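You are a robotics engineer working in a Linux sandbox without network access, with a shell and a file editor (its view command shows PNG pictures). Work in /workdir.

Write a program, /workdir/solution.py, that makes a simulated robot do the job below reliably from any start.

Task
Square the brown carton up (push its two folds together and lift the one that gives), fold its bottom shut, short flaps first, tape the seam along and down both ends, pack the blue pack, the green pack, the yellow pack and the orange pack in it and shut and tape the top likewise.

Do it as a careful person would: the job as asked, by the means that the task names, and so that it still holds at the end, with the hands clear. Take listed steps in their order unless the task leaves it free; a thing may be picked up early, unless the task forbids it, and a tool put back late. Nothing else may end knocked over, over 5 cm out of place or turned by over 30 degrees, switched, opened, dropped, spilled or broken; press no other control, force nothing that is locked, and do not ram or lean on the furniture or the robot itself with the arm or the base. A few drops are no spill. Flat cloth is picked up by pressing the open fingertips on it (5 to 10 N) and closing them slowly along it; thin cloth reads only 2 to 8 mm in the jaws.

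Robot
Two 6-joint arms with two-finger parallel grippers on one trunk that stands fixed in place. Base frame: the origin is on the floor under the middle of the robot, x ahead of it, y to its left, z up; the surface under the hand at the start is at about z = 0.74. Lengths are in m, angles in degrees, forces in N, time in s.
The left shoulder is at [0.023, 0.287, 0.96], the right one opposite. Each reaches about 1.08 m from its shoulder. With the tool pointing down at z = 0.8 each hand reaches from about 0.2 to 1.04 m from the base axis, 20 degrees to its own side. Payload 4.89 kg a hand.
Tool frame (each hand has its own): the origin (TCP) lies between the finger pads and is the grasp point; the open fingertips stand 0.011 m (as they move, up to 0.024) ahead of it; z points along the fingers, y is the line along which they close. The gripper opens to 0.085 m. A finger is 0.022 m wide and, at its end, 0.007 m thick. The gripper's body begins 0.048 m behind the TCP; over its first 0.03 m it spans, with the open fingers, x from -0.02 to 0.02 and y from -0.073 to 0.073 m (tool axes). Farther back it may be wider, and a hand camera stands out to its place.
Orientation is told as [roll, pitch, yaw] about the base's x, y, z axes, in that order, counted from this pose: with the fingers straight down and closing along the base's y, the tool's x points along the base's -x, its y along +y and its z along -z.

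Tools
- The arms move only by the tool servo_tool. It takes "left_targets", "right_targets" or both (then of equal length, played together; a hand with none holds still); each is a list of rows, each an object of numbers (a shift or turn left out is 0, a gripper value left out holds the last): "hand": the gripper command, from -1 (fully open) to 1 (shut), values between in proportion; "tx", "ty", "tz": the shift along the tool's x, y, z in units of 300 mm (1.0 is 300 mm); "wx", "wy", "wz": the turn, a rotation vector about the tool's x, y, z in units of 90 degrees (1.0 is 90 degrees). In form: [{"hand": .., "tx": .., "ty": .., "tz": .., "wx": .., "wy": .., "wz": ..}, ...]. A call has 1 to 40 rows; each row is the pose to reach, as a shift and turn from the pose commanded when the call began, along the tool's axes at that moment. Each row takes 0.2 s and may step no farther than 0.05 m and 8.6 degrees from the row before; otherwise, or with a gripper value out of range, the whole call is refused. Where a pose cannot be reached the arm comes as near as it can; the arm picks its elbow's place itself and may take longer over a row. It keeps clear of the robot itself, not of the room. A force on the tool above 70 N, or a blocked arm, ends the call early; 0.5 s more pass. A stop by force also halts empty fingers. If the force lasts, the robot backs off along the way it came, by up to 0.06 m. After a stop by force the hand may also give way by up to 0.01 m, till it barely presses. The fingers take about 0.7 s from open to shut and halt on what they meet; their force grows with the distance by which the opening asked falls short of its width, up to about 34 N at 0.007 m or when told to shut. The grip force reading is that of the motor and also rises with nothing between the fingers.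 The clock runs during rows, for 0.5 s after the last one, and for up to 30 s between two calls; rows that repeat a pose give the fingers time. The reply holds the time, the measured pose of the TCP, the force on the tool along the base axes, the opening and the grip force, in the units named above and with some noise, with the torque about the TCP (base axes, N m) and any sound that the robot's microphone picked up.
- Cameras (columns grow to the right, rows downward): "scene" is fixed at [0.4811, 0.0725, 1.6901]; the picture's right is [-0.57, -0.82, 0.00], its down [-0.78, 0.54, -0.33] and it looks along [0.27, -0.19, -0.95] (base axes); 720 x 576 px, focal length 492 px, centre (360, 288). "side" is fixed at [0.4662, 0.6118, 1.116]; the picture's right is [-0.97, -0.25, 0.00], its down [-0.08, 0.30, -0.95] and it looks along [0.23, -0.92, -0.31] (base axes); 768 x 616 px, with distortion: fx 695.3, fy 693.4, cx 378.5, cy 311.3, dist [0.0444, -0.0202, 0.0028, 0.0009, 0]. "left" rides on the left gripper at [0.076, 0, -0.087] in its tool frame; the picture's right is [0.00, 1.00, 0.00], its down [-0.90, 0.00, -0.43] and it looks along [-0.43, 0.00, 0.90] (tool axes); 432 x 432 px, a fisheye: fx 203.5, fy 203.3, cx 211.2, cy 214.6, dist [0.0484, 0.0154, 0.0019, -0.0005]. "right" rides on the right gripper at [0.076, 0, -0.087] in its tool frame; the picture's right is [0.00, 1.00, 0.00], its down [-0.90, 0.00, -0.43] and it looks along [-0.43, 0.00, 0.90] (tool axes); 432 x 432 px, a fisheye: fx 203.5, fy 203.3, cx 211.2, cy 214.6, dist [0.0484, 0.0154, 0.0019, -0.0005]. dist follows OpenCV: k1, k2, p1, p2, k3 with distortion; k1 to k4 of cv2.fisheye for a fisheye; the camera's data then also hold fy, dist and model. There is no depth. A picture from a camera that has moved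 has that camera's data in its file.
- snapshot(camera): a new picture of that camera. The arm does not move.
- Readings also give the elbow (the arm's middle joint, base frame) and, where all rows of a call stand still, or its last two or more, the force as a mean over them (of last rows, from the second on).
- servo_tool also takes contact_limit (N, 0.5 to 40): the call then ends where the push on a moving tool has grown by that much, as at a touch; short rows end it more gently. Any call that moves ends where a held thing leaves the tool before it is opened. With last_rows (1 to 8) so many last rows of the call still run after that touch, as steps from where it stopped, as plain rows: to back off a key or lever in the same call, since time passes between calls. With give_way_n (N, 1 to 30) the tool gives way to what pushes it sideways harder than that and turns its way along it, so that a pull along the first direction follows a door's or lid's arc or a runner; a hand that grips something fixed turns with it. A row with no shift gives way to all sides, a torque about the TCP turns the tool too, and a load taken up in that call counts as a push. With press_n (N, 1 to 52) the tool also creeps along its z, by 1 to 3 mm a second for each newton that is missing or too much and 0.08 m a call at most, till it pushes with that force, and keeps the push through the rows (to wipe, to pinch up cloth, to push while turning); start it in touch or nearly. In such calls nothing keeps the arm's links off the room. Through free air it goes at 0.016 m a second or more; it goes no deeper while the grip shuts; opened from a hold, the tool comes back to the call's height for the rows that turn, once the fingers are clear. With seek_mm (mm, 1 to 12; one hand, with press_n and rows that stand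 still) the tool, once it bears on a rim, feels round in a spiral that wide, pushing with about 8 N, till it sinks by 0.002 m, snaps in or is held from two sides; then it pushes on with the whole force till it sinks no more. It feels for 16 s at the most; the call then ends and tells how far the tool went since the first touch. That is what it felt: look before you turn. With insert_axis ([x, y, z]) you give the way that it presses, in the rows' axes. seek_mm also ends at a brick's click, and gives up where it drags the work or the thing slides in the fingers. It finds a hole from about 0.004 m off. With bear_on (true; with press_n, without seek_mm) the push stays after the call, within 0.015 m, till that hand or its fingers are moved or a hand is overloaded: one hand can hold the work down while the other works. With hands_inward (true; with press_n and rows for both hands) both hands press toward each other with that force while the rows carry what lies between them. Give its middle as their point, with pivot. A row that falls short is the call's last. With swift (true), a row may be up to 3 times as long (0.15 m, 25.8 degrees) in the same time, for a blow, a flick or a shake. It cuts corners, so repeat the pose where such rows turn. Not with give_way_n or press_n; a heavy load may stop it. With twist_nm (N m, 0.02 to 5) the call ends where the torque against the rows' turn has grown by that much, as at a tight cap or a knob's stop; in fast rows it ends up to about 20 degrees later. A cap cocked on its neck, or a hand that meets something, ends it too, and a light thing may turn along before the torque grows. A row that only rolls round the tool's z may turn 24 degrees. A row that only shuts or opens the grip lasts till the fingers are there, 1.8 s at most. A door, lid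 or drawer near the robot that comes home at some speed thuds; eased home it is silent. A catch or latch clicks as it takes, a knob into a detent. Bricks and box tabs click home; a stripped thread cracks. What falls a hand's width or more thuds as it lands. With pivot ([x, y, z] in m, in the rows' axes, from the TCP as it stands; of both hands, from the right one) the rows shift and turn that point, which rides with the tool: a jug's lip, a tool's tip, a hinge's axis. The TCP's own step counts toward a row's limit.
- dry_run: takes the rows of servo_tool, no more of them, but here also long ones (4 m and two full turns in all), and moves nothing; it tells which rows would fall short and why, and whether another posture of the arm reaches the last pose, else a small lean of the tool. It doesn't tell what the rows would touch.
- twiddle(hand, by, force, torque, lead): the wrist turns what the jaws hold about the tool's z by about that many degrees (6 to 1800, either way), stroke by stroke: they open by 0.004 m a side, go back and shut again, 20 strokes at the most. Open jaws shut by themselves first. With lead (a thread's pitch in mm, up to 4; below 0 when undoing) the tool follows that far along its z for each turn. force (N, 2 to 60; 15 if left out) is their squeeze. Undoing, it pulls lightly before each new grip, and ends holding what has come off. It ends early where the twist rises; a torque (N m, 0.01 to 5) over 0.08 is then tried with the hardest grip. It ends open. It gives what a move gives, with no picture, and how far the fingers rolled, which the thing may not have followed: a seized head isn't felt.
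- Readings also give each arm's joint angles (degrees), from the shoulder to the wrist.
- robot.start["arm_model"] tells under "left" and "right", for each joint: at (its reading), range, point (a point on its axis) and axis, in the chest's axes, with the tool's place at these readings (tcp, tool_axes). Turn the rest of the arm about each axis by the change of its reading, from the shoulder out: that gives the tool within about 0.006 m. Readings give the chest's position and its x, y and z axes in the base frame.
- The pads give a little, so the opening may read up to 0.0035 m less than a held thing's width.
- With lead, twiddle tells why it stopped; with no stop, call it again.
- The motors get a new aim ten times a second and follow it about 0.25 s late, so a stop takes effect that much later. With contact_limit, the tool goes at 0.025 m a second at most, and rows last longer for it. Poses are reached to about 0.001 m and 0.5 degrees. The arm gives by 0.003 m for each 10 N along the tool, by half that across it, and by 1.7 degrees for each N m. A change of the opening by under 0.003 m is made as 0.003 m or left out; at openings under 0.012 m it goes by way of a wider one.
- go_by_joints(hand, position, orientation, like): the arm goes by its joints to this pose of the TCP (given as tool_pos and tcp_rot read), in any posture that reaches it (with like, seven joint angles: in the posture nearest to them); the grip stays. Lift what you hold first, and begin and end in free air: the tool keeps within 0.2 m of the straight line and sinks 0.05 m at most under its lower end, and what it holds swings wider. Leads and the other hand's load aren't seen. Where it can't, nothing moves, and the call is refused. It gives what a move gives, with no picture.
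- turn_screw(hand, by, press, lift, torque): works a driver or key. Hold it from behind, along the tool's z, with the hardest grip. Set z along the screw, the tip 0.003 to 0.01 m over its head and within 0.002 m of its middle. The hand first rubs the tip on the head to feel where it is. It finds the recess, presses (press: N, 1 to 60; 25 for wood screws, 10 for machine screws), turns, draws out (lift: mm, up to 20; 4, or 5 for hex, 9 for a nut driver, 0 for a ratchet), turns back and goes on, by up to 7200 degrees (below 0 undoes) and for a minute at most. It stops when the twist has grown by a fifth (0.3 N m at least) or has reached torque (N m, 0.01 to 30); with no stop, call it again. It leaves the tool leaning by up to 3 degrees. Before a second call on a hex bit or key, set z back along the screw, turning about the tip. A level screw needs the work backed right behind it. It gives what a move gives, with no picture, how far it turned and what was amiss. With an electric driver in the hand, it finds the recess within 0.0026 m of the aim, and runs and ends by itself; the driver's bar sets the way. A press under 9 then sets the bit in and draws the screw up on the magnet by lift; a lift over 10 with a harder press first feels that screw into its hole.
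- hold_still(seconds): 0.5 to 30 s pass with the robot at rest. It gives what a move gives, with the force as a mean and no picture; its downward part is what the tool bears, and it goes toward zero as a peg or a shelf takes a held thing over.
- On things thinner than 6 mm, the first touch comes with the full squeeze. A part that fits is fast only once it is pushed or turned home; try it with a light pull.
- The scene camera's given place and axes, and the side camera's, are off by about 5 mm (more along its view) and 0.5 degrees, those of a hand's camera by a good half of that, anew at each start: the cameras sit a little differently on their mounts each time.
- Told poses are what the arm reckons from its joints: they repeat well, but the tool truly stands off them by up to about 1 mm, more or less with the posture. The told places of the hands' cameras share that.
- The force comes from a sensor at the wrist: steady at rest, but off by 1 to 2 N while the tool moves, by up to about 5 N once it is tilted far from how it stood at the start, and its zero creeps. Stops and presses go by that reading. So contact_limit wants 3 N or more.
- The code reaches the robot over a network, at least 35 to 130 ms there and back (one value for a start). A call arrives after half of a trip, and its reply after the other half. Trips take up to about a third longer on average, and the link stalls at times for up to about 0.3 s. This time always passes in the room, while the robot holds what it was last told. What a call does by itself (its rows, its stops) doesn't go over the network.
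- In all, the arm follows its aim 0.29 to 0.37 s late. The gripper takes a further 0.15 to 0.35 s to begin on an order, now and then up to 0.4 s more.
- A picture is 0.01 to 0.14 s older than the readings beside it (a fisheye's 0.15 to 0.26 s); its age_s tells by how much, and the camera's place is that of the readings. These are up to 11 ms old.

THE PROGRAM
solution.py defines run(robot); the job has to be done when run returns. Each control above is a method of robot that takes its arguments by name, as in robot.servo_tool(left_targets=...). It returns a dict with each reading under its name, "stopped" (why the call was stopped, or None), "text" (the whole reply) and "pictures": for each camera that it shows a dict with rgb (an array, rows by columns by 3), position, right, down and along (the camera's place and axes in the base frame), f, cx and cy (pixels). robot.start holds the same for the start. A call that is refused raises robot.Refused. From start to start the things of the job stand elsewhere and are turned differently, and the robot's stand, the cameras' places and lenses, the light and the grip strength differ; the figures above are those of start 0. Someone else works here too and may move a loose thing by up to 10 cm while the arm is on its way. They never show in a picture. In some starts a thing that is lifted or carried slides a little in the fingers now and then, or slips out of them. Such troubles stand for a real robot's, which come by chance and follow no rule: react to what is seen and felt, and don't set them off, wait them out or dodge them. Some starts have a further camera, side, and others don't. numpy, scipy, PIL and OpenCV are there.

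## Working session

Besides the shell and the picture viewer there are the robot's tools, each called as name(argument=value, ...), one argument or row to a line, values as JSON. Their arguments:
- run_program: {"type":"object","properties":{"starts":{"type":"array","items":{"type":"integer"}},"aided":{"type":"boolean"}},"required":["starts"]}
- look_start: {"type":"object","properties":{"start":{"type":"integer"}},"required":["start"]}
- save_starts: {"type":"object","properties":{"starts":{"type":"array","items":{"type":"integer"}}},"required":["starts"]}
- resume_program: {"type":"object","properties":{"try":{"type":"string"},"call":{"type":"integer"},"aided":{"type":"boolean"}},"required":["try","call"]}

Start 0 reads:
time: 0.0
left_tool_pos: [0.5946, 0.1316, 1.0643]
left_tcp_rot: [0.0, 0.0, 0.1]
left_wrist_force: [0.0, 0.0, 0.0]
left_moment: [0.0, 0.0, 0.0]
left_finger_gap: 0.0851
left_gripper_force: 0.1
left_joint angles: [15.6, 14.4, 0.0, 85.2, 99.6, 90.0, 15.7]
left_elbow: [0.1599, 0.3849, 1.3721]
right_tool_pos: [0.5382, -0.3472, 0.9734]
right_tcp_rot: [0.2, 0.0, -0.1]
right_wrist_force: [0.0, 0.0, 0.0]
right_moment: [0.0, 0.0, 0.0]
right_finger_gap: 0.0851
right_gripper_force: 0.1
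right_joint angles: [-7.5, 1.5, 0.0, 114.1, 115.6, 89.8, -7.4]
right_elbow: [0.0719, -0.4151, 1.3848]
chest position: [-0.0, -0.0, 0.9599]
chest axes: [[1.0, 0.0, 0.0], [0.0, 1.0, 0.0], [0.0, 0.0, 1.0]]
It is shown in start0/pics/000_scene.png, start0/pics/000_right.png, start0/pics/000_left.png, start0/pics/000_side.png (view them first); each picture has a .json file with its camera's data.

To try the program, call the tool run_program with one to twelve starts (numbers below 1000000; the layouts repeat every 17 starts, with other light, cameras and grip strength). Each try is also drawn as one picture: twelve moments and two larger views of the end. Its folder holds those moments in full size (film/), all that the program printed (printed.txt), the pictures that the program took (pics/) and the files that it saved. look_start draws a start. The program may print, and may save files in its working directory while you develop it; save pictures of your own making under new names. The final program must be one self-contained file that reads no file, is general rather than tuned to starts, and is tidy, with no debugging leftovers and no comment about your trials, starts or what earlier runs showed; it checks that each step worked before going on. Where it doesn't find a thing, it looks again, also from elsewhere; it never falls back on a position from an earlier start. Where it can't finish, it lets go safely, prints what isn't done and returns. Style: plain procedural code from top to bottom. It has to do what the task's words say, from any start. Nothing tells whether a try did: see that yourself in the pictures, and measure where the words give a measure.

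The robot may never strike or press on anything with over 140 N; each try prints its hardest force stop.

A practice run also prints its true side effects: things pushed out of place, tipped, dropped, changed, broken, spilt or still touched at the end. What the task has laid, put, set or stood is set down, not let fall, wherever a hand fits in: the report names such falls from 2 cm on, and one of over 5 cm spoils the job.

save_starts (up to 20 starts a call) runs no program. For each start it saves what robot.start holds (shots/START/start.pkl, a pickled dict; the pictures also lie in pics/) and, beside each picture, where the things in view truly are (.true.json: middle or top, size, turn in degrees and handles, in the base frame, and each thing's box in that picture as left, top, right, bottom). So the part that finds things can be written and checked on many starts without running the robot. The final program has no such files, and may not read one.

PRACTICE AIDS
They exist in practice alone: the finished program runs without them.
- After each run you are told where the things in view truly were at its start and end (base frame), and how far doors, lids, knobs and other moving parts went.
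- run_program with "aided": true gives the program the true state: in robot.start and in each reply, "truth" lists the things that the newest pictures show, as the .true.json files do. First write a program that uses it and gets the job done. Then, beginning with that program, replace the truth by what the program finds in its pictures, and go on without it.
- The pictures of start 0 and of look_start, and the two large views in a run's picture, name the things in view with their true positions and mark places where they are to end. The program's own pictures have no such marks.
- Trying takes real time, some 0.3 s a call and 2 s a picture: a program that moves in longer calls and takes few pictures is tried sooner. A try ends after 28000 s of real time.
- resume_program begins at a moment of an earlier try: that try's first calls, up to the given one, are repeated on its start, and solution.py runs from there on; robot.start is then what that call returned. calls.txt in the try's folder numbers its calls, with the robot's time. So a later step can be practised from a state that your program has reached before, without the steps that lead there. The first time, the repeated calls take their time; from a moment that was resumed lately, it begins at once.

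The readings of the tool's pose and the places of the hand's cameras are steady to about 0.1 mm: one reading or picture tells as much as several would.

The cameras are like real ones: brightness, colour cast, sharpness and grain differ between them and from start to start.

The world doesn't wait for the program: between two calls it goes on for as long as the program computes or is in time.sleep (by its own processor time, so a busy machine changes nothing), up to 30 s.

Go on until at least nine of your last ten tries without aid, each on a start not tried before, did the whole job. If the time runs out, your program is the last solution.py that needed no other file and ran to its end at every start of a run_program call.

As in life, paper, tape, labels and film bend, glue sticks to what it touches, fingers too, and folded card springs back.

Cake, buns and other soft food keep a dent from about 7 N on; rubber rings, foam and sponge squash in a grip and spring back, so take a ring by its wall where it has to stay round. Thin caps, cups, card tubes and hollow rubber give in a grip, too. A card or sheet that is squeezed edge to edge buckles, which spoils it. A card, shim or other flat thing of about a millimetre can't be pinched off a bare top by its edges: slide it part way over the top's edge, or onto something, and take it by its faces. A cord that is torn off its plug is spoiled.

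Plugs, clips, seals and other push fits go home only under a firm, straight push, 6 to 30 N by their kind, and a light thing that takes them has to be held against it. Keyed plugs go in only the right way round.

```bash
cd /workdir; ls -laR . | head -50; cat start0/pics/*.json; nproc; free -g; python3 --version; pip list 2>/dev/null
```

```text
.:
total 16
drwxr-xr-x  4 agent agent 4096 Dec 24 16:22 .
drwxr-xr-x 22 root  root  4096 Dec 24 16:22 ..
drwxr-xr-x  2 agent agent 4096 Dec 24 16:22 pics
drwxr-xr-x  3 agent agent 4096 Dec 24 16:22 start0

./pics:
total 8
drwxr-xr-x 2 agent agent 4096 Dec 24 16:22 .
drwxr-xr-x 4 agent agent 4096 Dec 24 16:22 ..

./start0:
total 12
drwxr-xr-x 3 agent agent 4096 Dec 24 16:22 .
drwxr-xr-x 4 agent agent 4096 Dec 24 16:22 ..
drwxr-xr-x 2 agent agent 4096 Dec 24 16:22 pics

./start0/pics:
total 1768
drwxr-xr-x 2 agent agent   4096 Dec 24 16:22 .
drwxr-xr-x 3 agent agent   4096 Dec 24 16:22 ..
-rw-r--r-- 1 agent agent    270 Jan  1  1970 000_left.json
-rw-r--r-- 1 agent agent 292901 Jan  1  1970 000_left.png
-rw-r--r-- 1 agent agent    272 Jan  1  1970 000_right.json
-rw-r--r-- 1 agent agent 243943 Jan  1  1970 000_right.png
-rw-r--r-- 1 agent agent    198 Jan  1  1970 000_scene.json
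-rw-r--r-- 1 agent agent 586090 Jan  1  1970 000_scene.png
-rw-r--r-- 1 agent agent    276 Jan  1  1970 000_side.json
-rw-r--r-- 1 agent agent 654049 Jan  1  1970 000_side.png
{"position": [0.517, 0.1303, 1.1497], "right": [-0.0008, 1.0, -0.0006], "down": [0.9035, 0.001, 0.4287], "along": [0.4287, -0.0002, -0.9035], "f": 203.5, "cx": 211.2, "cy": 214.6, "fy": 203.3, "dist": [0.0484, 0.0154, 0.0019, -0.0005], "model": "fisheye", "age_s": 0.19}{"position": [0.4621, -0.3481, 1.0592], "right": [0.0032, 1.0, 0.0029], "down": [0.9034, -0.0041, 0.4288], "along": [0.4289, 0.0013, -0.9034], "f": 203.5, "cx": 211.2, "cy": 214.6, "fy": 203.3, "dist": [0.0484, 0.0154, 0.0019, -0.0005], "model": "fisheye", "age_s": 0.201}{"position": [0.4811, 0.0725, 1.6901], "right": [-0.567, -0.8237, 0.0], "down": [-0.7785, 0.5359, -0.3268], "along": [0.2692, -0.1853, -0.9451], "f": 492.3, "cx": 360.0, "cy": 288.0, "age_s": 0.062}{"position": [0.4662, 0.6118, 1.116], "right": [-0.9691, -0.2466, 0.0], "down": [-0.0773, 0.3038, -0.9496], "along": [0.2342, -0.9203, -0.3135], "f": 695.3, "cx": 378.5, "cy": 311.3, "fy": 693.4, "dist": [0.0444, -0.0202, 0.0028, 0.0009, 0], "model": "radial", "age_s": 0.086}2
               total        used        free      shared  buff/cache   available
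Mem:               3           0           3           0           0           3
Swap:              0           0           0
Python 3.13.15
```

View /workdir/start0/pics/000_scene.png

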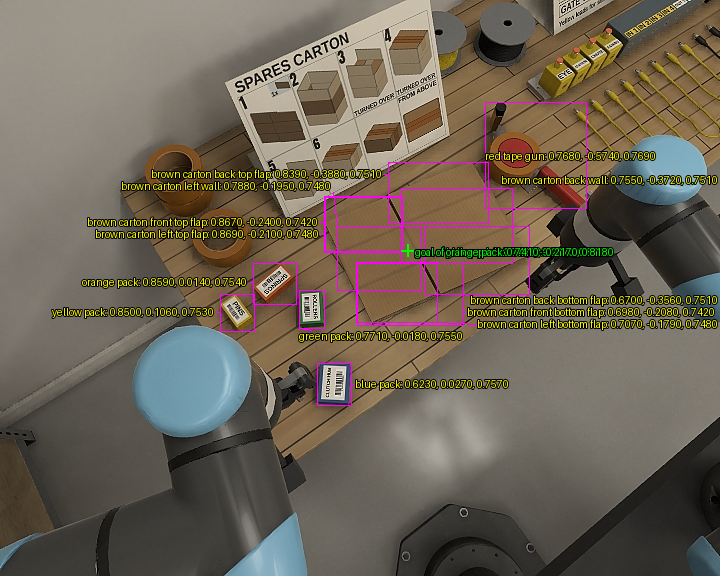

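View /workdir/start0/pics/000_side.png

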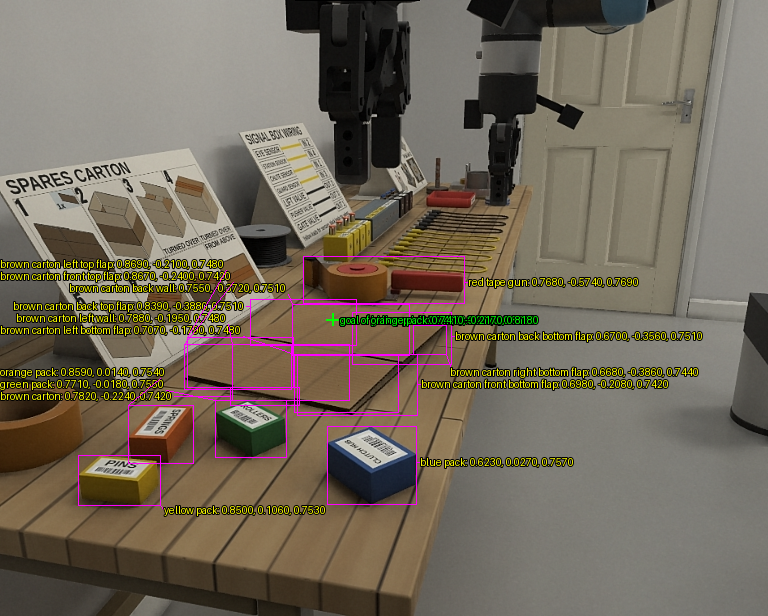

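View /workdir/start0/pics/000_left.png

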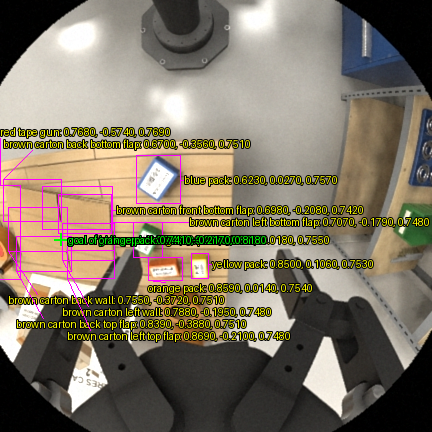

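View /workdir/start0/pics/000_right.png

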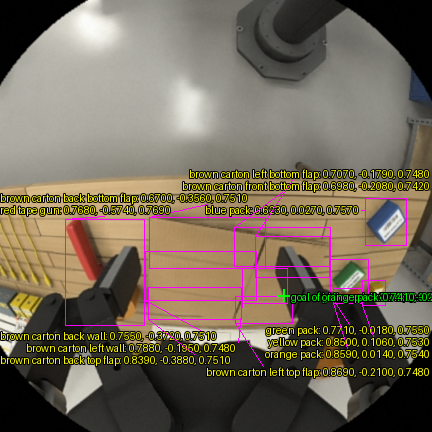

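save_starts(
  starts=[0,1,2,3,4,5,6,7,8,9,10,11,12,13,14,15,16],
)

```text
shots/0: start.pkl, pics/000_scene.true.json, pics/000_right.true.json, pics/000_left.true.json, pics/000_side.true.json
shots/1: start.pkl, pics/000_scene.true.json, pics/000_right.true.json, pics/000_left.true.json, pics/000_side.true.json
shots/2: start.pkl, pics/000_scene.true.json, pics/000_right.true.json, pics/000_left.true.json, pics/000_side.true.json
shots/3: start.pkl, pics/000_scene.true.json, pics/000_right.true.json, pics/000_left.true.json, pics/000_side.true.json
shots/4: start.pkl, pics/000_scene.true.json, pics/000_right.true.json, pics/000_left.true.json, pics/000_side.true.json
shots/5: start.pkl, pics/000_scene.true.json, pics/000_right.true.json, pics/000_left.true.json, pics/000_side.true.json
shots/6: start.pkl, pics/000_scene.true.json, pics/000_right.true.json, pics/000_left.true.json, pics/000_side.true.json
shots/7: start.pkl, pics/000_scene.true.json, pics/000_right.true.json, pics/000_left.true.json, pics/000_side.true.json
shots/8: start.pkl, pics/000_scene.true.json, pics/000_right.true.json, pics/000_left.true.json, pics/000_side.true.json
shots/9: start.pkl, pics/000_scene.true.json, pics/000_right.true.json, pics/000_left.true.json, pics/000_side.true.json
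shots/10: start.pkl, pics/000_scene.true.json, pics/000_right.true.json, pics/000_left.true.json, pics/000_side.true.json
shots/11: start.pkl, pics/000_scene.true.json, pics/000_right.true.json, pics/000_left.true.json, pics/000_side.true.json
shots/12: start.pkl, pics/000_scene.true.json, pics/000_right.true.json, pics/000_left.true.json, pics/000_side.true.json
shots/13: start.pkl, pics/000_scene.true.json, pics/000_right.true.json, pics/000_left.true.json, pics/000_side.true.json
shots/14: start.pkl, pics/000_scene.true.json, pics/000_right.true.json, pics/000_left.true.json, pics/000_side.true.json
shots/15: start.pkl, pics/000_scene.true.json, pics/000_right.true.json, pics/000_left.true.json, pics/000_side.true.json
shots/16: start.pkl, pics/000_scene.true.json, pics/000_right.true.json, pics/000_left.true.json, pics/000_side.true.json
```

```bash
cd /workdir; ls shots/0 shots/0/pics; python3 -c "
import json
d=json.load(open('shots/0/pics/000_scene.true.json'))
print(json.dumps(d,indent=0)[:100])
for t in (d if isinstance(d,list) else d.items()): print(t)
"; python3 -c "
import pickle
d=pickle.load(open('shots/0/start.pkl','rb'))
for k,v in d.items():
    if k!='pictures': print(k, ':', v)
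print({k:{kk:(vv.shape if hasattr(vv,'shape') else vv) for kk,vv in v.items()} for k,v in d['pictures'].items()})
"; python3 -c "import numpy, scipy, cv2, PIL; print(numpy.__version__, scipy.__version__, cv2.__version__, PIL.__version__)"; python3 -c "import matplotlib" ; python3 -c "import mujoco"; which gcc g++
```

```text
shots/0:
pics
start.pkl

shots/0/pics:
000_left.json
000_left.png
000_left.true.json
000_right.json
000_right.png
000_right.true.json
000_scene.json
000_scene.png
000_scene.true.json
000_side.json
000_side.png
000_side.true.json
{
"time_s": 0.0,
"things": [
{
"name": "brown carton",
"centre": [
0.782,
-0.224,
0.742
],
"size": [
('time_s', 0.0)
('things', [{'name': 'brown carton', 'centre': [0.782, -0.224, 0.742], 'size': [0.21, 0.096, 0.004], 'yaw': -101.0, 'tilt': 0, 'foot_top_z': [0.74, 0.743]}, {'name': 'blue pack', 'centre': [0.623, 0.027, 0.757], 'size': [0.072, 0.056, 0.034], 'yaw': -38.0, 'tilt': 0, 'foot_top_z': [0.74, 0.774], 'box': [317, 363, 351, 405]}, {'name': 'brown carton inside', 'top': [0.741, -0.217, 0.818], 'size': [0.198, 0.138], 'yaw': -101.0}, {'name': 'green pack', 'centre': [0.771, -0.018, 0.755], 'size': [0.066, 0.045, 0.03], 'yaw': 150.0, 'tilt': 0, 'foot_top_z': [0.74, 0.77], 'box': [299, 290, 324, 328]}, {'name': 'yellow pack', 'centre': [0.85, 0.106, 0.753], 'size': [0.06, 0.036, 0.026], 'yaw': -177.0, 'tilt': 0, 'foot_top_z': [0.74, 0.766], 'box': [220, 294, 254, 331]}, {'name': 'orange pack', 'centre': [0.859, 0.014, 0.754], 'size': [0.075, 0.04, 0.028], 'yaw': 99.0, 'tilt': 0, 'foot_top_z': [0.74, 0.768], 'box': [253, 263, 296, 304]}, {'name': 'brown carton back bottom flap', 'centre': [0.67, -0.356, 0.751], 'handles': [[0.634, -0.384, 0.751]], 'moves': 'turns', 'axis': [-0.19, -0.98, 0.0], 'pivot': [0.707, -0.363, 0.751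], 'now': 0.0, 'shut_open': [90.0, 0.0], 'box': [424, 226, 529, 294]}, {'name': 'brown carton right bottom flap', 'centre': [0.668, -0.386, 0.744], 'handles': [[0.643, -0.357, 0.744]], 'moves': 'turns', 'axis': [0.19, 0.98, -0.03], 'pivot': [0.706, -0.393, 0.744], 'now': -0.0, 'shut_open': [90.0, 0.0]}, {'name': 'brown carton back wall', 'centre': [0.755, -0.372, 0.751], 'moves': 'turns', 'axis': [-0.98, 0.19, 0.0], 'pivot': [0.735, -0.475, 0.749], 'now': 178.0, 'shut_open': [90.0, 0.0], 'box': [401, 188, 512, 263]}, {'name': 'brown carton front bottom flap', 'centre': [0.698, -0.208, 0.742], 'handles': [[0.675, -0.169, 0.742]], 'moves': 'turns', 'axis': [0.19, 0.98, 0.0], 'pivot': [0.735, -0.215, 0.742], 'now': 0.0, 'shut_open': [90.0, 0.0], 'box': [357, 263, 463, 325]}, {'name': 'brown carton left bottom flap', 'centre': [0.707, -0.179, 0.748], 'handles': [[0.673, -0.198, 0.749]], 'moves': 'turns', 'axis': [-0.19, -0.98, 0.03], 'pivot': [0.744, -0.187, 0.748], 'now': 0.0, 'shut_open': [90.0, 0.0], 'box': [356, 262, 437, 322]}, {'name': 'brown carton left wall', 'centre': [0.788, -0.195, 0.748], 'moves': 'turns', 'axis': [-0.98, 0.19, 0.0], 'pivot': [0.774, -0.268, 0.749], 'now': 2.0, 'shut_open': [90.0, 0.0], 'box': [337, 226, 421, 290]}, {'name': 'brown carton back top flap', 'centre': [0.839, -0.388, 0.751], 'handles': [[0.869, -0.393, 0.751]], 'moves': 'turns', 'axis': [0.19, 0.98, 0.0], 'pivot': [0.802, -0.381, 0.751], 'now': 0.0, 'shut_open': [90.0, 0.0], 'box': [388, 162, 488, 223]}, {'name': 'red tape gun', 'centre': [0.768, -0.574, 0.769], 'size': [0.307, 0.125, 0.058], 'yaw': 5.0, 'tilt': 0, 'foot_top_z': [0.74, 0.798], 'handles': [[0.676, -0.598, 0.769]], 'box': [485, 102, 586, 208]}, {'name': 'brown carton front top flap', 'centre': [0.867, -0.24, 0.742], 'handles':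 [[0.896, -0.246, 0.742]], 'moves': 'turns', 'axis': [-0.19, -0.98, 0.0], 'pivot': [0.83, -0.233, 0.742], 'now': 0.0, 'shut_open': [90.0, 0.0], 'box': [324, 196, 402, 251]}, {'name': 'brown carton left top flap', 'centre': [0.869, -0.21, 0.748], 'handles': [[0.898, -0.216, 0.748]], 'moves': 'turns', 'axis': [0.19, 0.98, -0.03], 'pivot': [0.831, -0.203, 0.748], 'now': 0.0, 'shut_open': [90.0, 0.0], 'box': [325, 197, 401, 252]}])
stopped : None
text : time: 0.0
left_tool_pos: [0.5946, 0.1316, 1.0643]
left_tcp_rot: [0.0, 0.0, 0.1]
left_wrist_force: [0.0, 0.0, 0.0]
left_moment: [0.0, 0.0, 0.0]
left_finger_gap: 0.0851
left_gripper_force: 0.1
left_joint angles: [15.6, 14.4, 0.0, 85.2, 99.6, 90.0, 15.7]
left_elbow: [0.1599, 0.3849, 1.3721]
right_tool_pos: [0.5382, -0.3472, 0.9734]
right_tcp_rot: [0.2, 0.0, -0.1]
right_wrist_force: [0.0, 0.0, 0.0]
right_moment: [0.0, 0.0, 0.0]
right_finger_gap: 0.0851
right_gripper_force: 0.1
right_joint angles: [-7.5, 1.5, 0.0, 114.1, 115.6, 89.8, -7.4]
right_elbow: [0.0719, -0.4151, 1.3848]
chest position: [-0.0, -0.0, 0.9599]
chest axes: [[1.0, 0.0, 0.0], [0.0, 1.0, 0.0], [0.0, 0.0, 1.0]]
time : 0.0
left_tool_pos : [0.5946, 0.1316, 1.0643]
left_tcp_rot : [0.0, 0.0, 0.1]
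left_wrist_force : [0.0, 0.0, 0.0]
left_moment : [0.0, 0.0, 0.0]
left_finger_gap : 0.0851
left_gripper_force : 0.1
left_joint angles : [15.6, 14.4, 0.0, 85.2, 99.6, 90.0, 15.7]
left_elbow : [0.1599, 0.3849, 1.3721]
right_tool_pos : [0.5382, -0.3472, 0.9734]
right_tcp_rot : [0.2, 0.0, -0.1]
right_wrist_force : [0.0, 0.0, 0.0]
right_moment : [0.0, 0.0, 0.0]
right_finger_gap : 0.0851
right_gripper_force : 0.1
right_joint angles : [-7.5, 1.5, 0.0, 114.1, 115.6, 89.8, -7.4]
right_elbow : [0.0719, -0.4151, 1.3848]
chest position : [-0.0, -0.0, 0.9599]
chest axes : [[1.0, 0.0, 0.0], [0.0, 1.0, 0.0], [0.0, 0.0, 1.0]]
arm_model : {'left': {'at': [15.59, 14.43, 0.0, 85.17, 99.6, 89.98, 15.69], 'range': [[-170.0, 170.0], [-95.0, 112.0], [0.0, 0.0], [2.0, 164.0], [-66.0, 273.0], [-170.0, 170.0], [-175.0, 175.0]], 'point': [[0.06, 0.42, 0.0], [0.0229, 0.2871, 0.0], [0.0229, 0.2871, 0.0], [0.1601, 0.3848, 0.4116], [0.5324, 0.2809, 0.3463], [0.4983, 0.1586, 0.3463], [0.5946, 0.1317, 0.2463]], 'axis': [[0.0, 0.0, -1.0], [0.2688, 0.9632, 0.0], [0.0, 0.0, 0.0], [0.2688, 0.9632, 0.0], [-0.2688, -0.9632, 0.0], [0.9632, -0.2688, 0.0], [0.0, 0.0003, 1.0]], 'slides': [False, False, False, False, False, False, False], 'tcp': [0.5946, 0.1316, 0.1042], 'tool_axes': [[-1.0, -0.0017, 0.0], [-0.0017, 1.0, -0.0003], [0.0, -0.0003, -1.0]]}, 'right': {'at': [-7.53, 1.48, 0.0, 114.11, 115.56, 89.82, -7.42], 'range': [[-170.0, 170.0], [-95.0, 112.0], [0.0, 0.0], [2.0, 164.0], [-66.0, 273.0], [-170.0, 170.0], [-175.0, 175.0]], 'point': [[0.06, -0.42, 0.0], [0.0781, -0.2832, 0.0], [0.0781, -0.2832, 0.0], [0.0718, -0.4145, 0.4249], [0.4223, -0.4608, 0.2555], [0.4389, -0.3349, 0.2555], [0.5381, -0.3477, 0.1554]], 'axis': [[0.0, 0.0, 1.0], [0.1311, 0.9914, 0.0], [0.0, 0.0, 0.0], [0.1311, 0.9914, 0.0], [-0.1311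, -0.9914, 0.0], [-0.9914, 0.1311, 0.0006], [-0.0002, 0.0032, -1.0]], 'slides': [False, False, False, False, False, False, False], 'tcp': [0.538, -0.3473, 0.0134], 'tool_axes': [[-1.0, 0.0019, 0.0002], [0.0019, 1.0, 0.0032], [-0.0002, 0.0032, -1.0]]}}
{'scene': {'position': (3,), 'right': (3,), 'down': (3,), 'along': (3,), 'f': 492.3, 'cx': 360.0, 'cy': 288.0, 'age_s': 0.062, 'rgb': (576, 720, 3)}, 'right': {'position': (3,), 'right': (3,), 'down': (3,), 'along': (3,), 'f': 203.5, 'cx': 211.2, 'cy': 214.6, 'fy': 203.3, 'dist': (4,), 'model': 'fisheye', 'age_s': 0.201, 'rgb': (432, 432, 3)}, 'left': {'position': (3,), 'right': (3,), 'down': (3,), 'along': (3,), 'f': 203.5, 'cx': 211.2, 'cy': 214.6, 'fy': 203.3, 'dist': (4,), 'model': 'fisheye', 'age_s': 0.19, 'rgb': (432, 432, 3)}, 'side': {'position': (3,), 'right': (3,), 'down': (3,), 'along': (3,), 'f': 695.3, 'cx': 378.5, 'cy': 311.3, 'fy': 693.4, 'dist': (5,), 'model': 'radial', 'age_s': 0.086, 'rgb': (616, 768, 3)}}
2.3.5 1.16.1 4.12.0 12.3.0Traceback (most recent call last):
  File "<string>", line 1, in <module>
    import matplotlib
ModuleNotFoundError: No module named 'matplotlib'
which: no gcc in (/usr/local/sbin:/usr/local/bin:/usr/sbin:/usr/bin:/sbin:/bin)
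which: no g++ in (/usr/local/sbin:/usr/local/bin:/usr/sbin:/usr/bin:/sbin:/bin)
```

View /workdir/shots/0/pics/000_scene.png

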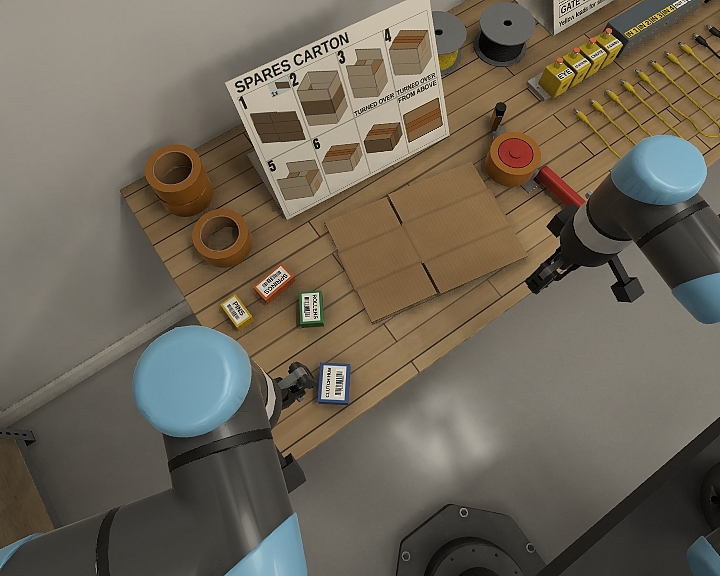

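```bash
cd /workdir; mkdir -p dev; cat > dev/mont.py <<'E'
import cv2, numpy as np, sys, json, pickle
ims=[cv2.imread(f'shots/{i}/pics/000_scene.png') for i in range(17)]
print([im.shape for im in ims])
for g,(a,b) in enumerate([(1,7),(7,13),(13,17)]):
    L=[cv2.resize(im,(660,528)) for im in ims[a:b]]
    for k,im in enumerate(L): cv2.putText(im,str(a+k),(10,40),0,1.3,(0,255,0),3)
    while len(L)<6: L.append(np.zeros_like(L[0]))
    cv2.imwrite(f'dev/m{g}.png',np.vstack([np.hstack(L[:3]),np.hstack(L[3:])]))
im=ims[0]
cv2.imwrite('dev/card.png',cv2.resize(im[0:230,215:465],None,fx=4,fy=4,interpolation=cv2.INTER_CUBIC))
cv2.imwrite('dev/gun.png',cv2.resize(im[90:230,460:600],None,fx=6,fy=6,interpolation=cv2.INTER_CUBIC))
for i in range(17):
    d=json.load(open(f'shots/{i}/pics/000_scene.true.json'))
    s=pickle.load(open(f'shots/{i}/start.pkl','rb'))
    print(i, s['left_tool_pos'], s['right_tool_pos'], s['chest position'], list(s['pictures']), s['pictures']['scene']['position'])
    for t in d['things']:
        if 'flap' in t['name'] or 'wall' in t['name']: continue
        print('   ',t['name'],t.get('centre',t.get('top')),t['size'],t['yaw'],t.get('handles',''))
E
python3 dev/mont.py
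```

```text
[(576, 720, 3), (576, 720, 3), (576, 720, 3), (576, 720, 3), (576, 720, 3), (576, 720, 3), (576, 720, 3), (576, 720, 3), (576, 720, 3), (576, 720, 3), (576, 720, 3), (576, 720, 3), (576, 720, 3), (576, 720, 3), (576, 720, 3), (576, 720, 3), (576, 720, 3)]
0 [0.5946, 0.1316, 1.0643] [0.5382, -0.3472, 0.9734] [-0.0, -0.0, 0.9599] ['scene', 'right', 'left', 'side'] [0.4811 0.0725 1.6901]
    brown carton [0.782, -0.224, 0.742] [0.21, 0.096, 0.004] -101.0 
    blue pack [0.623, 0.027, 0.757] [0.072, 0.056, 0.034] -38.0 
    brown carton inside [0.741, -0.217, 0.818] [0.198, 0.138] -101.0 
    green pack [0.771, -0.018, 0.755] [0.066, 0.045, 0.03] 150.0 
    yellow pack [0.85, 0.106, 0.753] [0.06, 0.036, 0.026] -177.0 
    orange pack [0.859, 0.014, 0.754] [0.075, 0.04, 0.028] 99.0 
    red tape gun [0.768, -0.574, 0.769] [0.307, 0.125, 0.058] 5.0 [[0.676, -0.598, 0.769]]
1 [0.6757, 0.1776, 1.0131] [0.5901, -0.3441, 1.0824] [-0.0, -0.0002, 0.9598] ['scene', 'right', 'left', 'side'] [ 0.4635 -0.2582  1.6773]
    brown carton [0.769, -0.147, 0.742] [0.21, 0.096, 0.004] -72.0 
    blue pack [0.76, 0.042, 0.757] [0.072, 0.056, 0.034] -166.0 
    brown carton inside [0.729, -0.16, 0.818] [0.198, 0.138] -72.0 
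    green pack [0.863, 0.034, 0.755] [0.066, 0.045, 0.03] 162.0 
    yellow pack [0.898, 0.149, 0.753] [0.06, 0.036, 0.026] 161.0 
    orange pack [0.761, 0.16, 0.754] [0.075, 0.04, 0.028] 49.0 
2 [0.5934, 0.327, 1.0005] [0.5355, -0.1654, 1.0448] [-0.0, -0.0002, 0.9601] ['scene', 'right', 'left', 'side'] [0.4293 0.277  2.068 ]
    blue pack [0.656, 0.085, 0.757] [0.072, 0.056, 0.034] -68.0 
    brown carton inside [0.789, -0.075, 0.818] [0.198, 0.138] -109.0 
    green pack [0.884, 0.115, 0.755] [0.066, 0.045, 0.03] -31.0 
    yellow pack [0.748, 0.169, 0.753] [0.06, 0.036, 0.026] 111.0 
    orange pack [0.655, 0.175, 0.754] [0.075, 0.04, 0.028] 11.0 
3 [0.6, 0.2888, 1.076] [0.5572, -0.2444, 1.025] [0.0001, 0.0001, 0.96] ['scene', 'right', 'left', 'side'] [ 0.5616 -0.0451  1.7657]
    brown carton [0.714, -0.076, 0.742] [0.21, 0.096, 0.004] -88.0 
    blue pack [0.682, 0.174, 0.757] [0.072, 0.056, 0.034] -83.0 
    brown carton inside [0.672, -0.077, 0.818] [0.198, 0.138] -88.0 
    green pack [0.806, 0.1, 0.755] [0.066, 0.045, 0.03] 136.0 
    yellow pack [0.885, 0.236, 0.753] [0.06, 0.036, 0.026] -180.0 
    orange pack [0.774, 0.201, 0.754] [0.075, 0.04, 0.028] 86.0 
4 [0.5312, 0.1781, 0.9893] [0.7152, -0.3766, 0.9786] [-0.0, -0.0002, 0.9601] ['scene', 'right', 'left', 'side'] [ 0.6326 -0.2373  1.7478]
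    blue pack [0.705, 0.086, 0.757] [0.072, 0.056, 0.034] -6.0 
    brown carton inside [0.812, -0.112, 0.818] [0.198, 0.138] -84.0 
    green pack [0.814, 0.116, 0.755] [0.066, 0.045, 0.03] -61.0 
    yellow pack [0.924, 0.195, 0.753] [0.06, 0.036, 0.026] -68.0 
    orange pack [0.722, 0.224, 0.754] [0.075, 0.04, 0.028] -47.0 
    red tape gun [0.903, -0.473, 0.769] [0.307, 0.125, 0.058] 7.0 [[0.812, -0.501, 0.769]]Traceback (most recent call last):
  File "/workdir/dev/mont.py", line 18, in <module>
    print('   ',t['name'],t.get('centre',t.get('top')),t['size'],t['yaw'],t.get('handles',''))
                                                       ~^^^^^^^^
KeyError: 'size'
```

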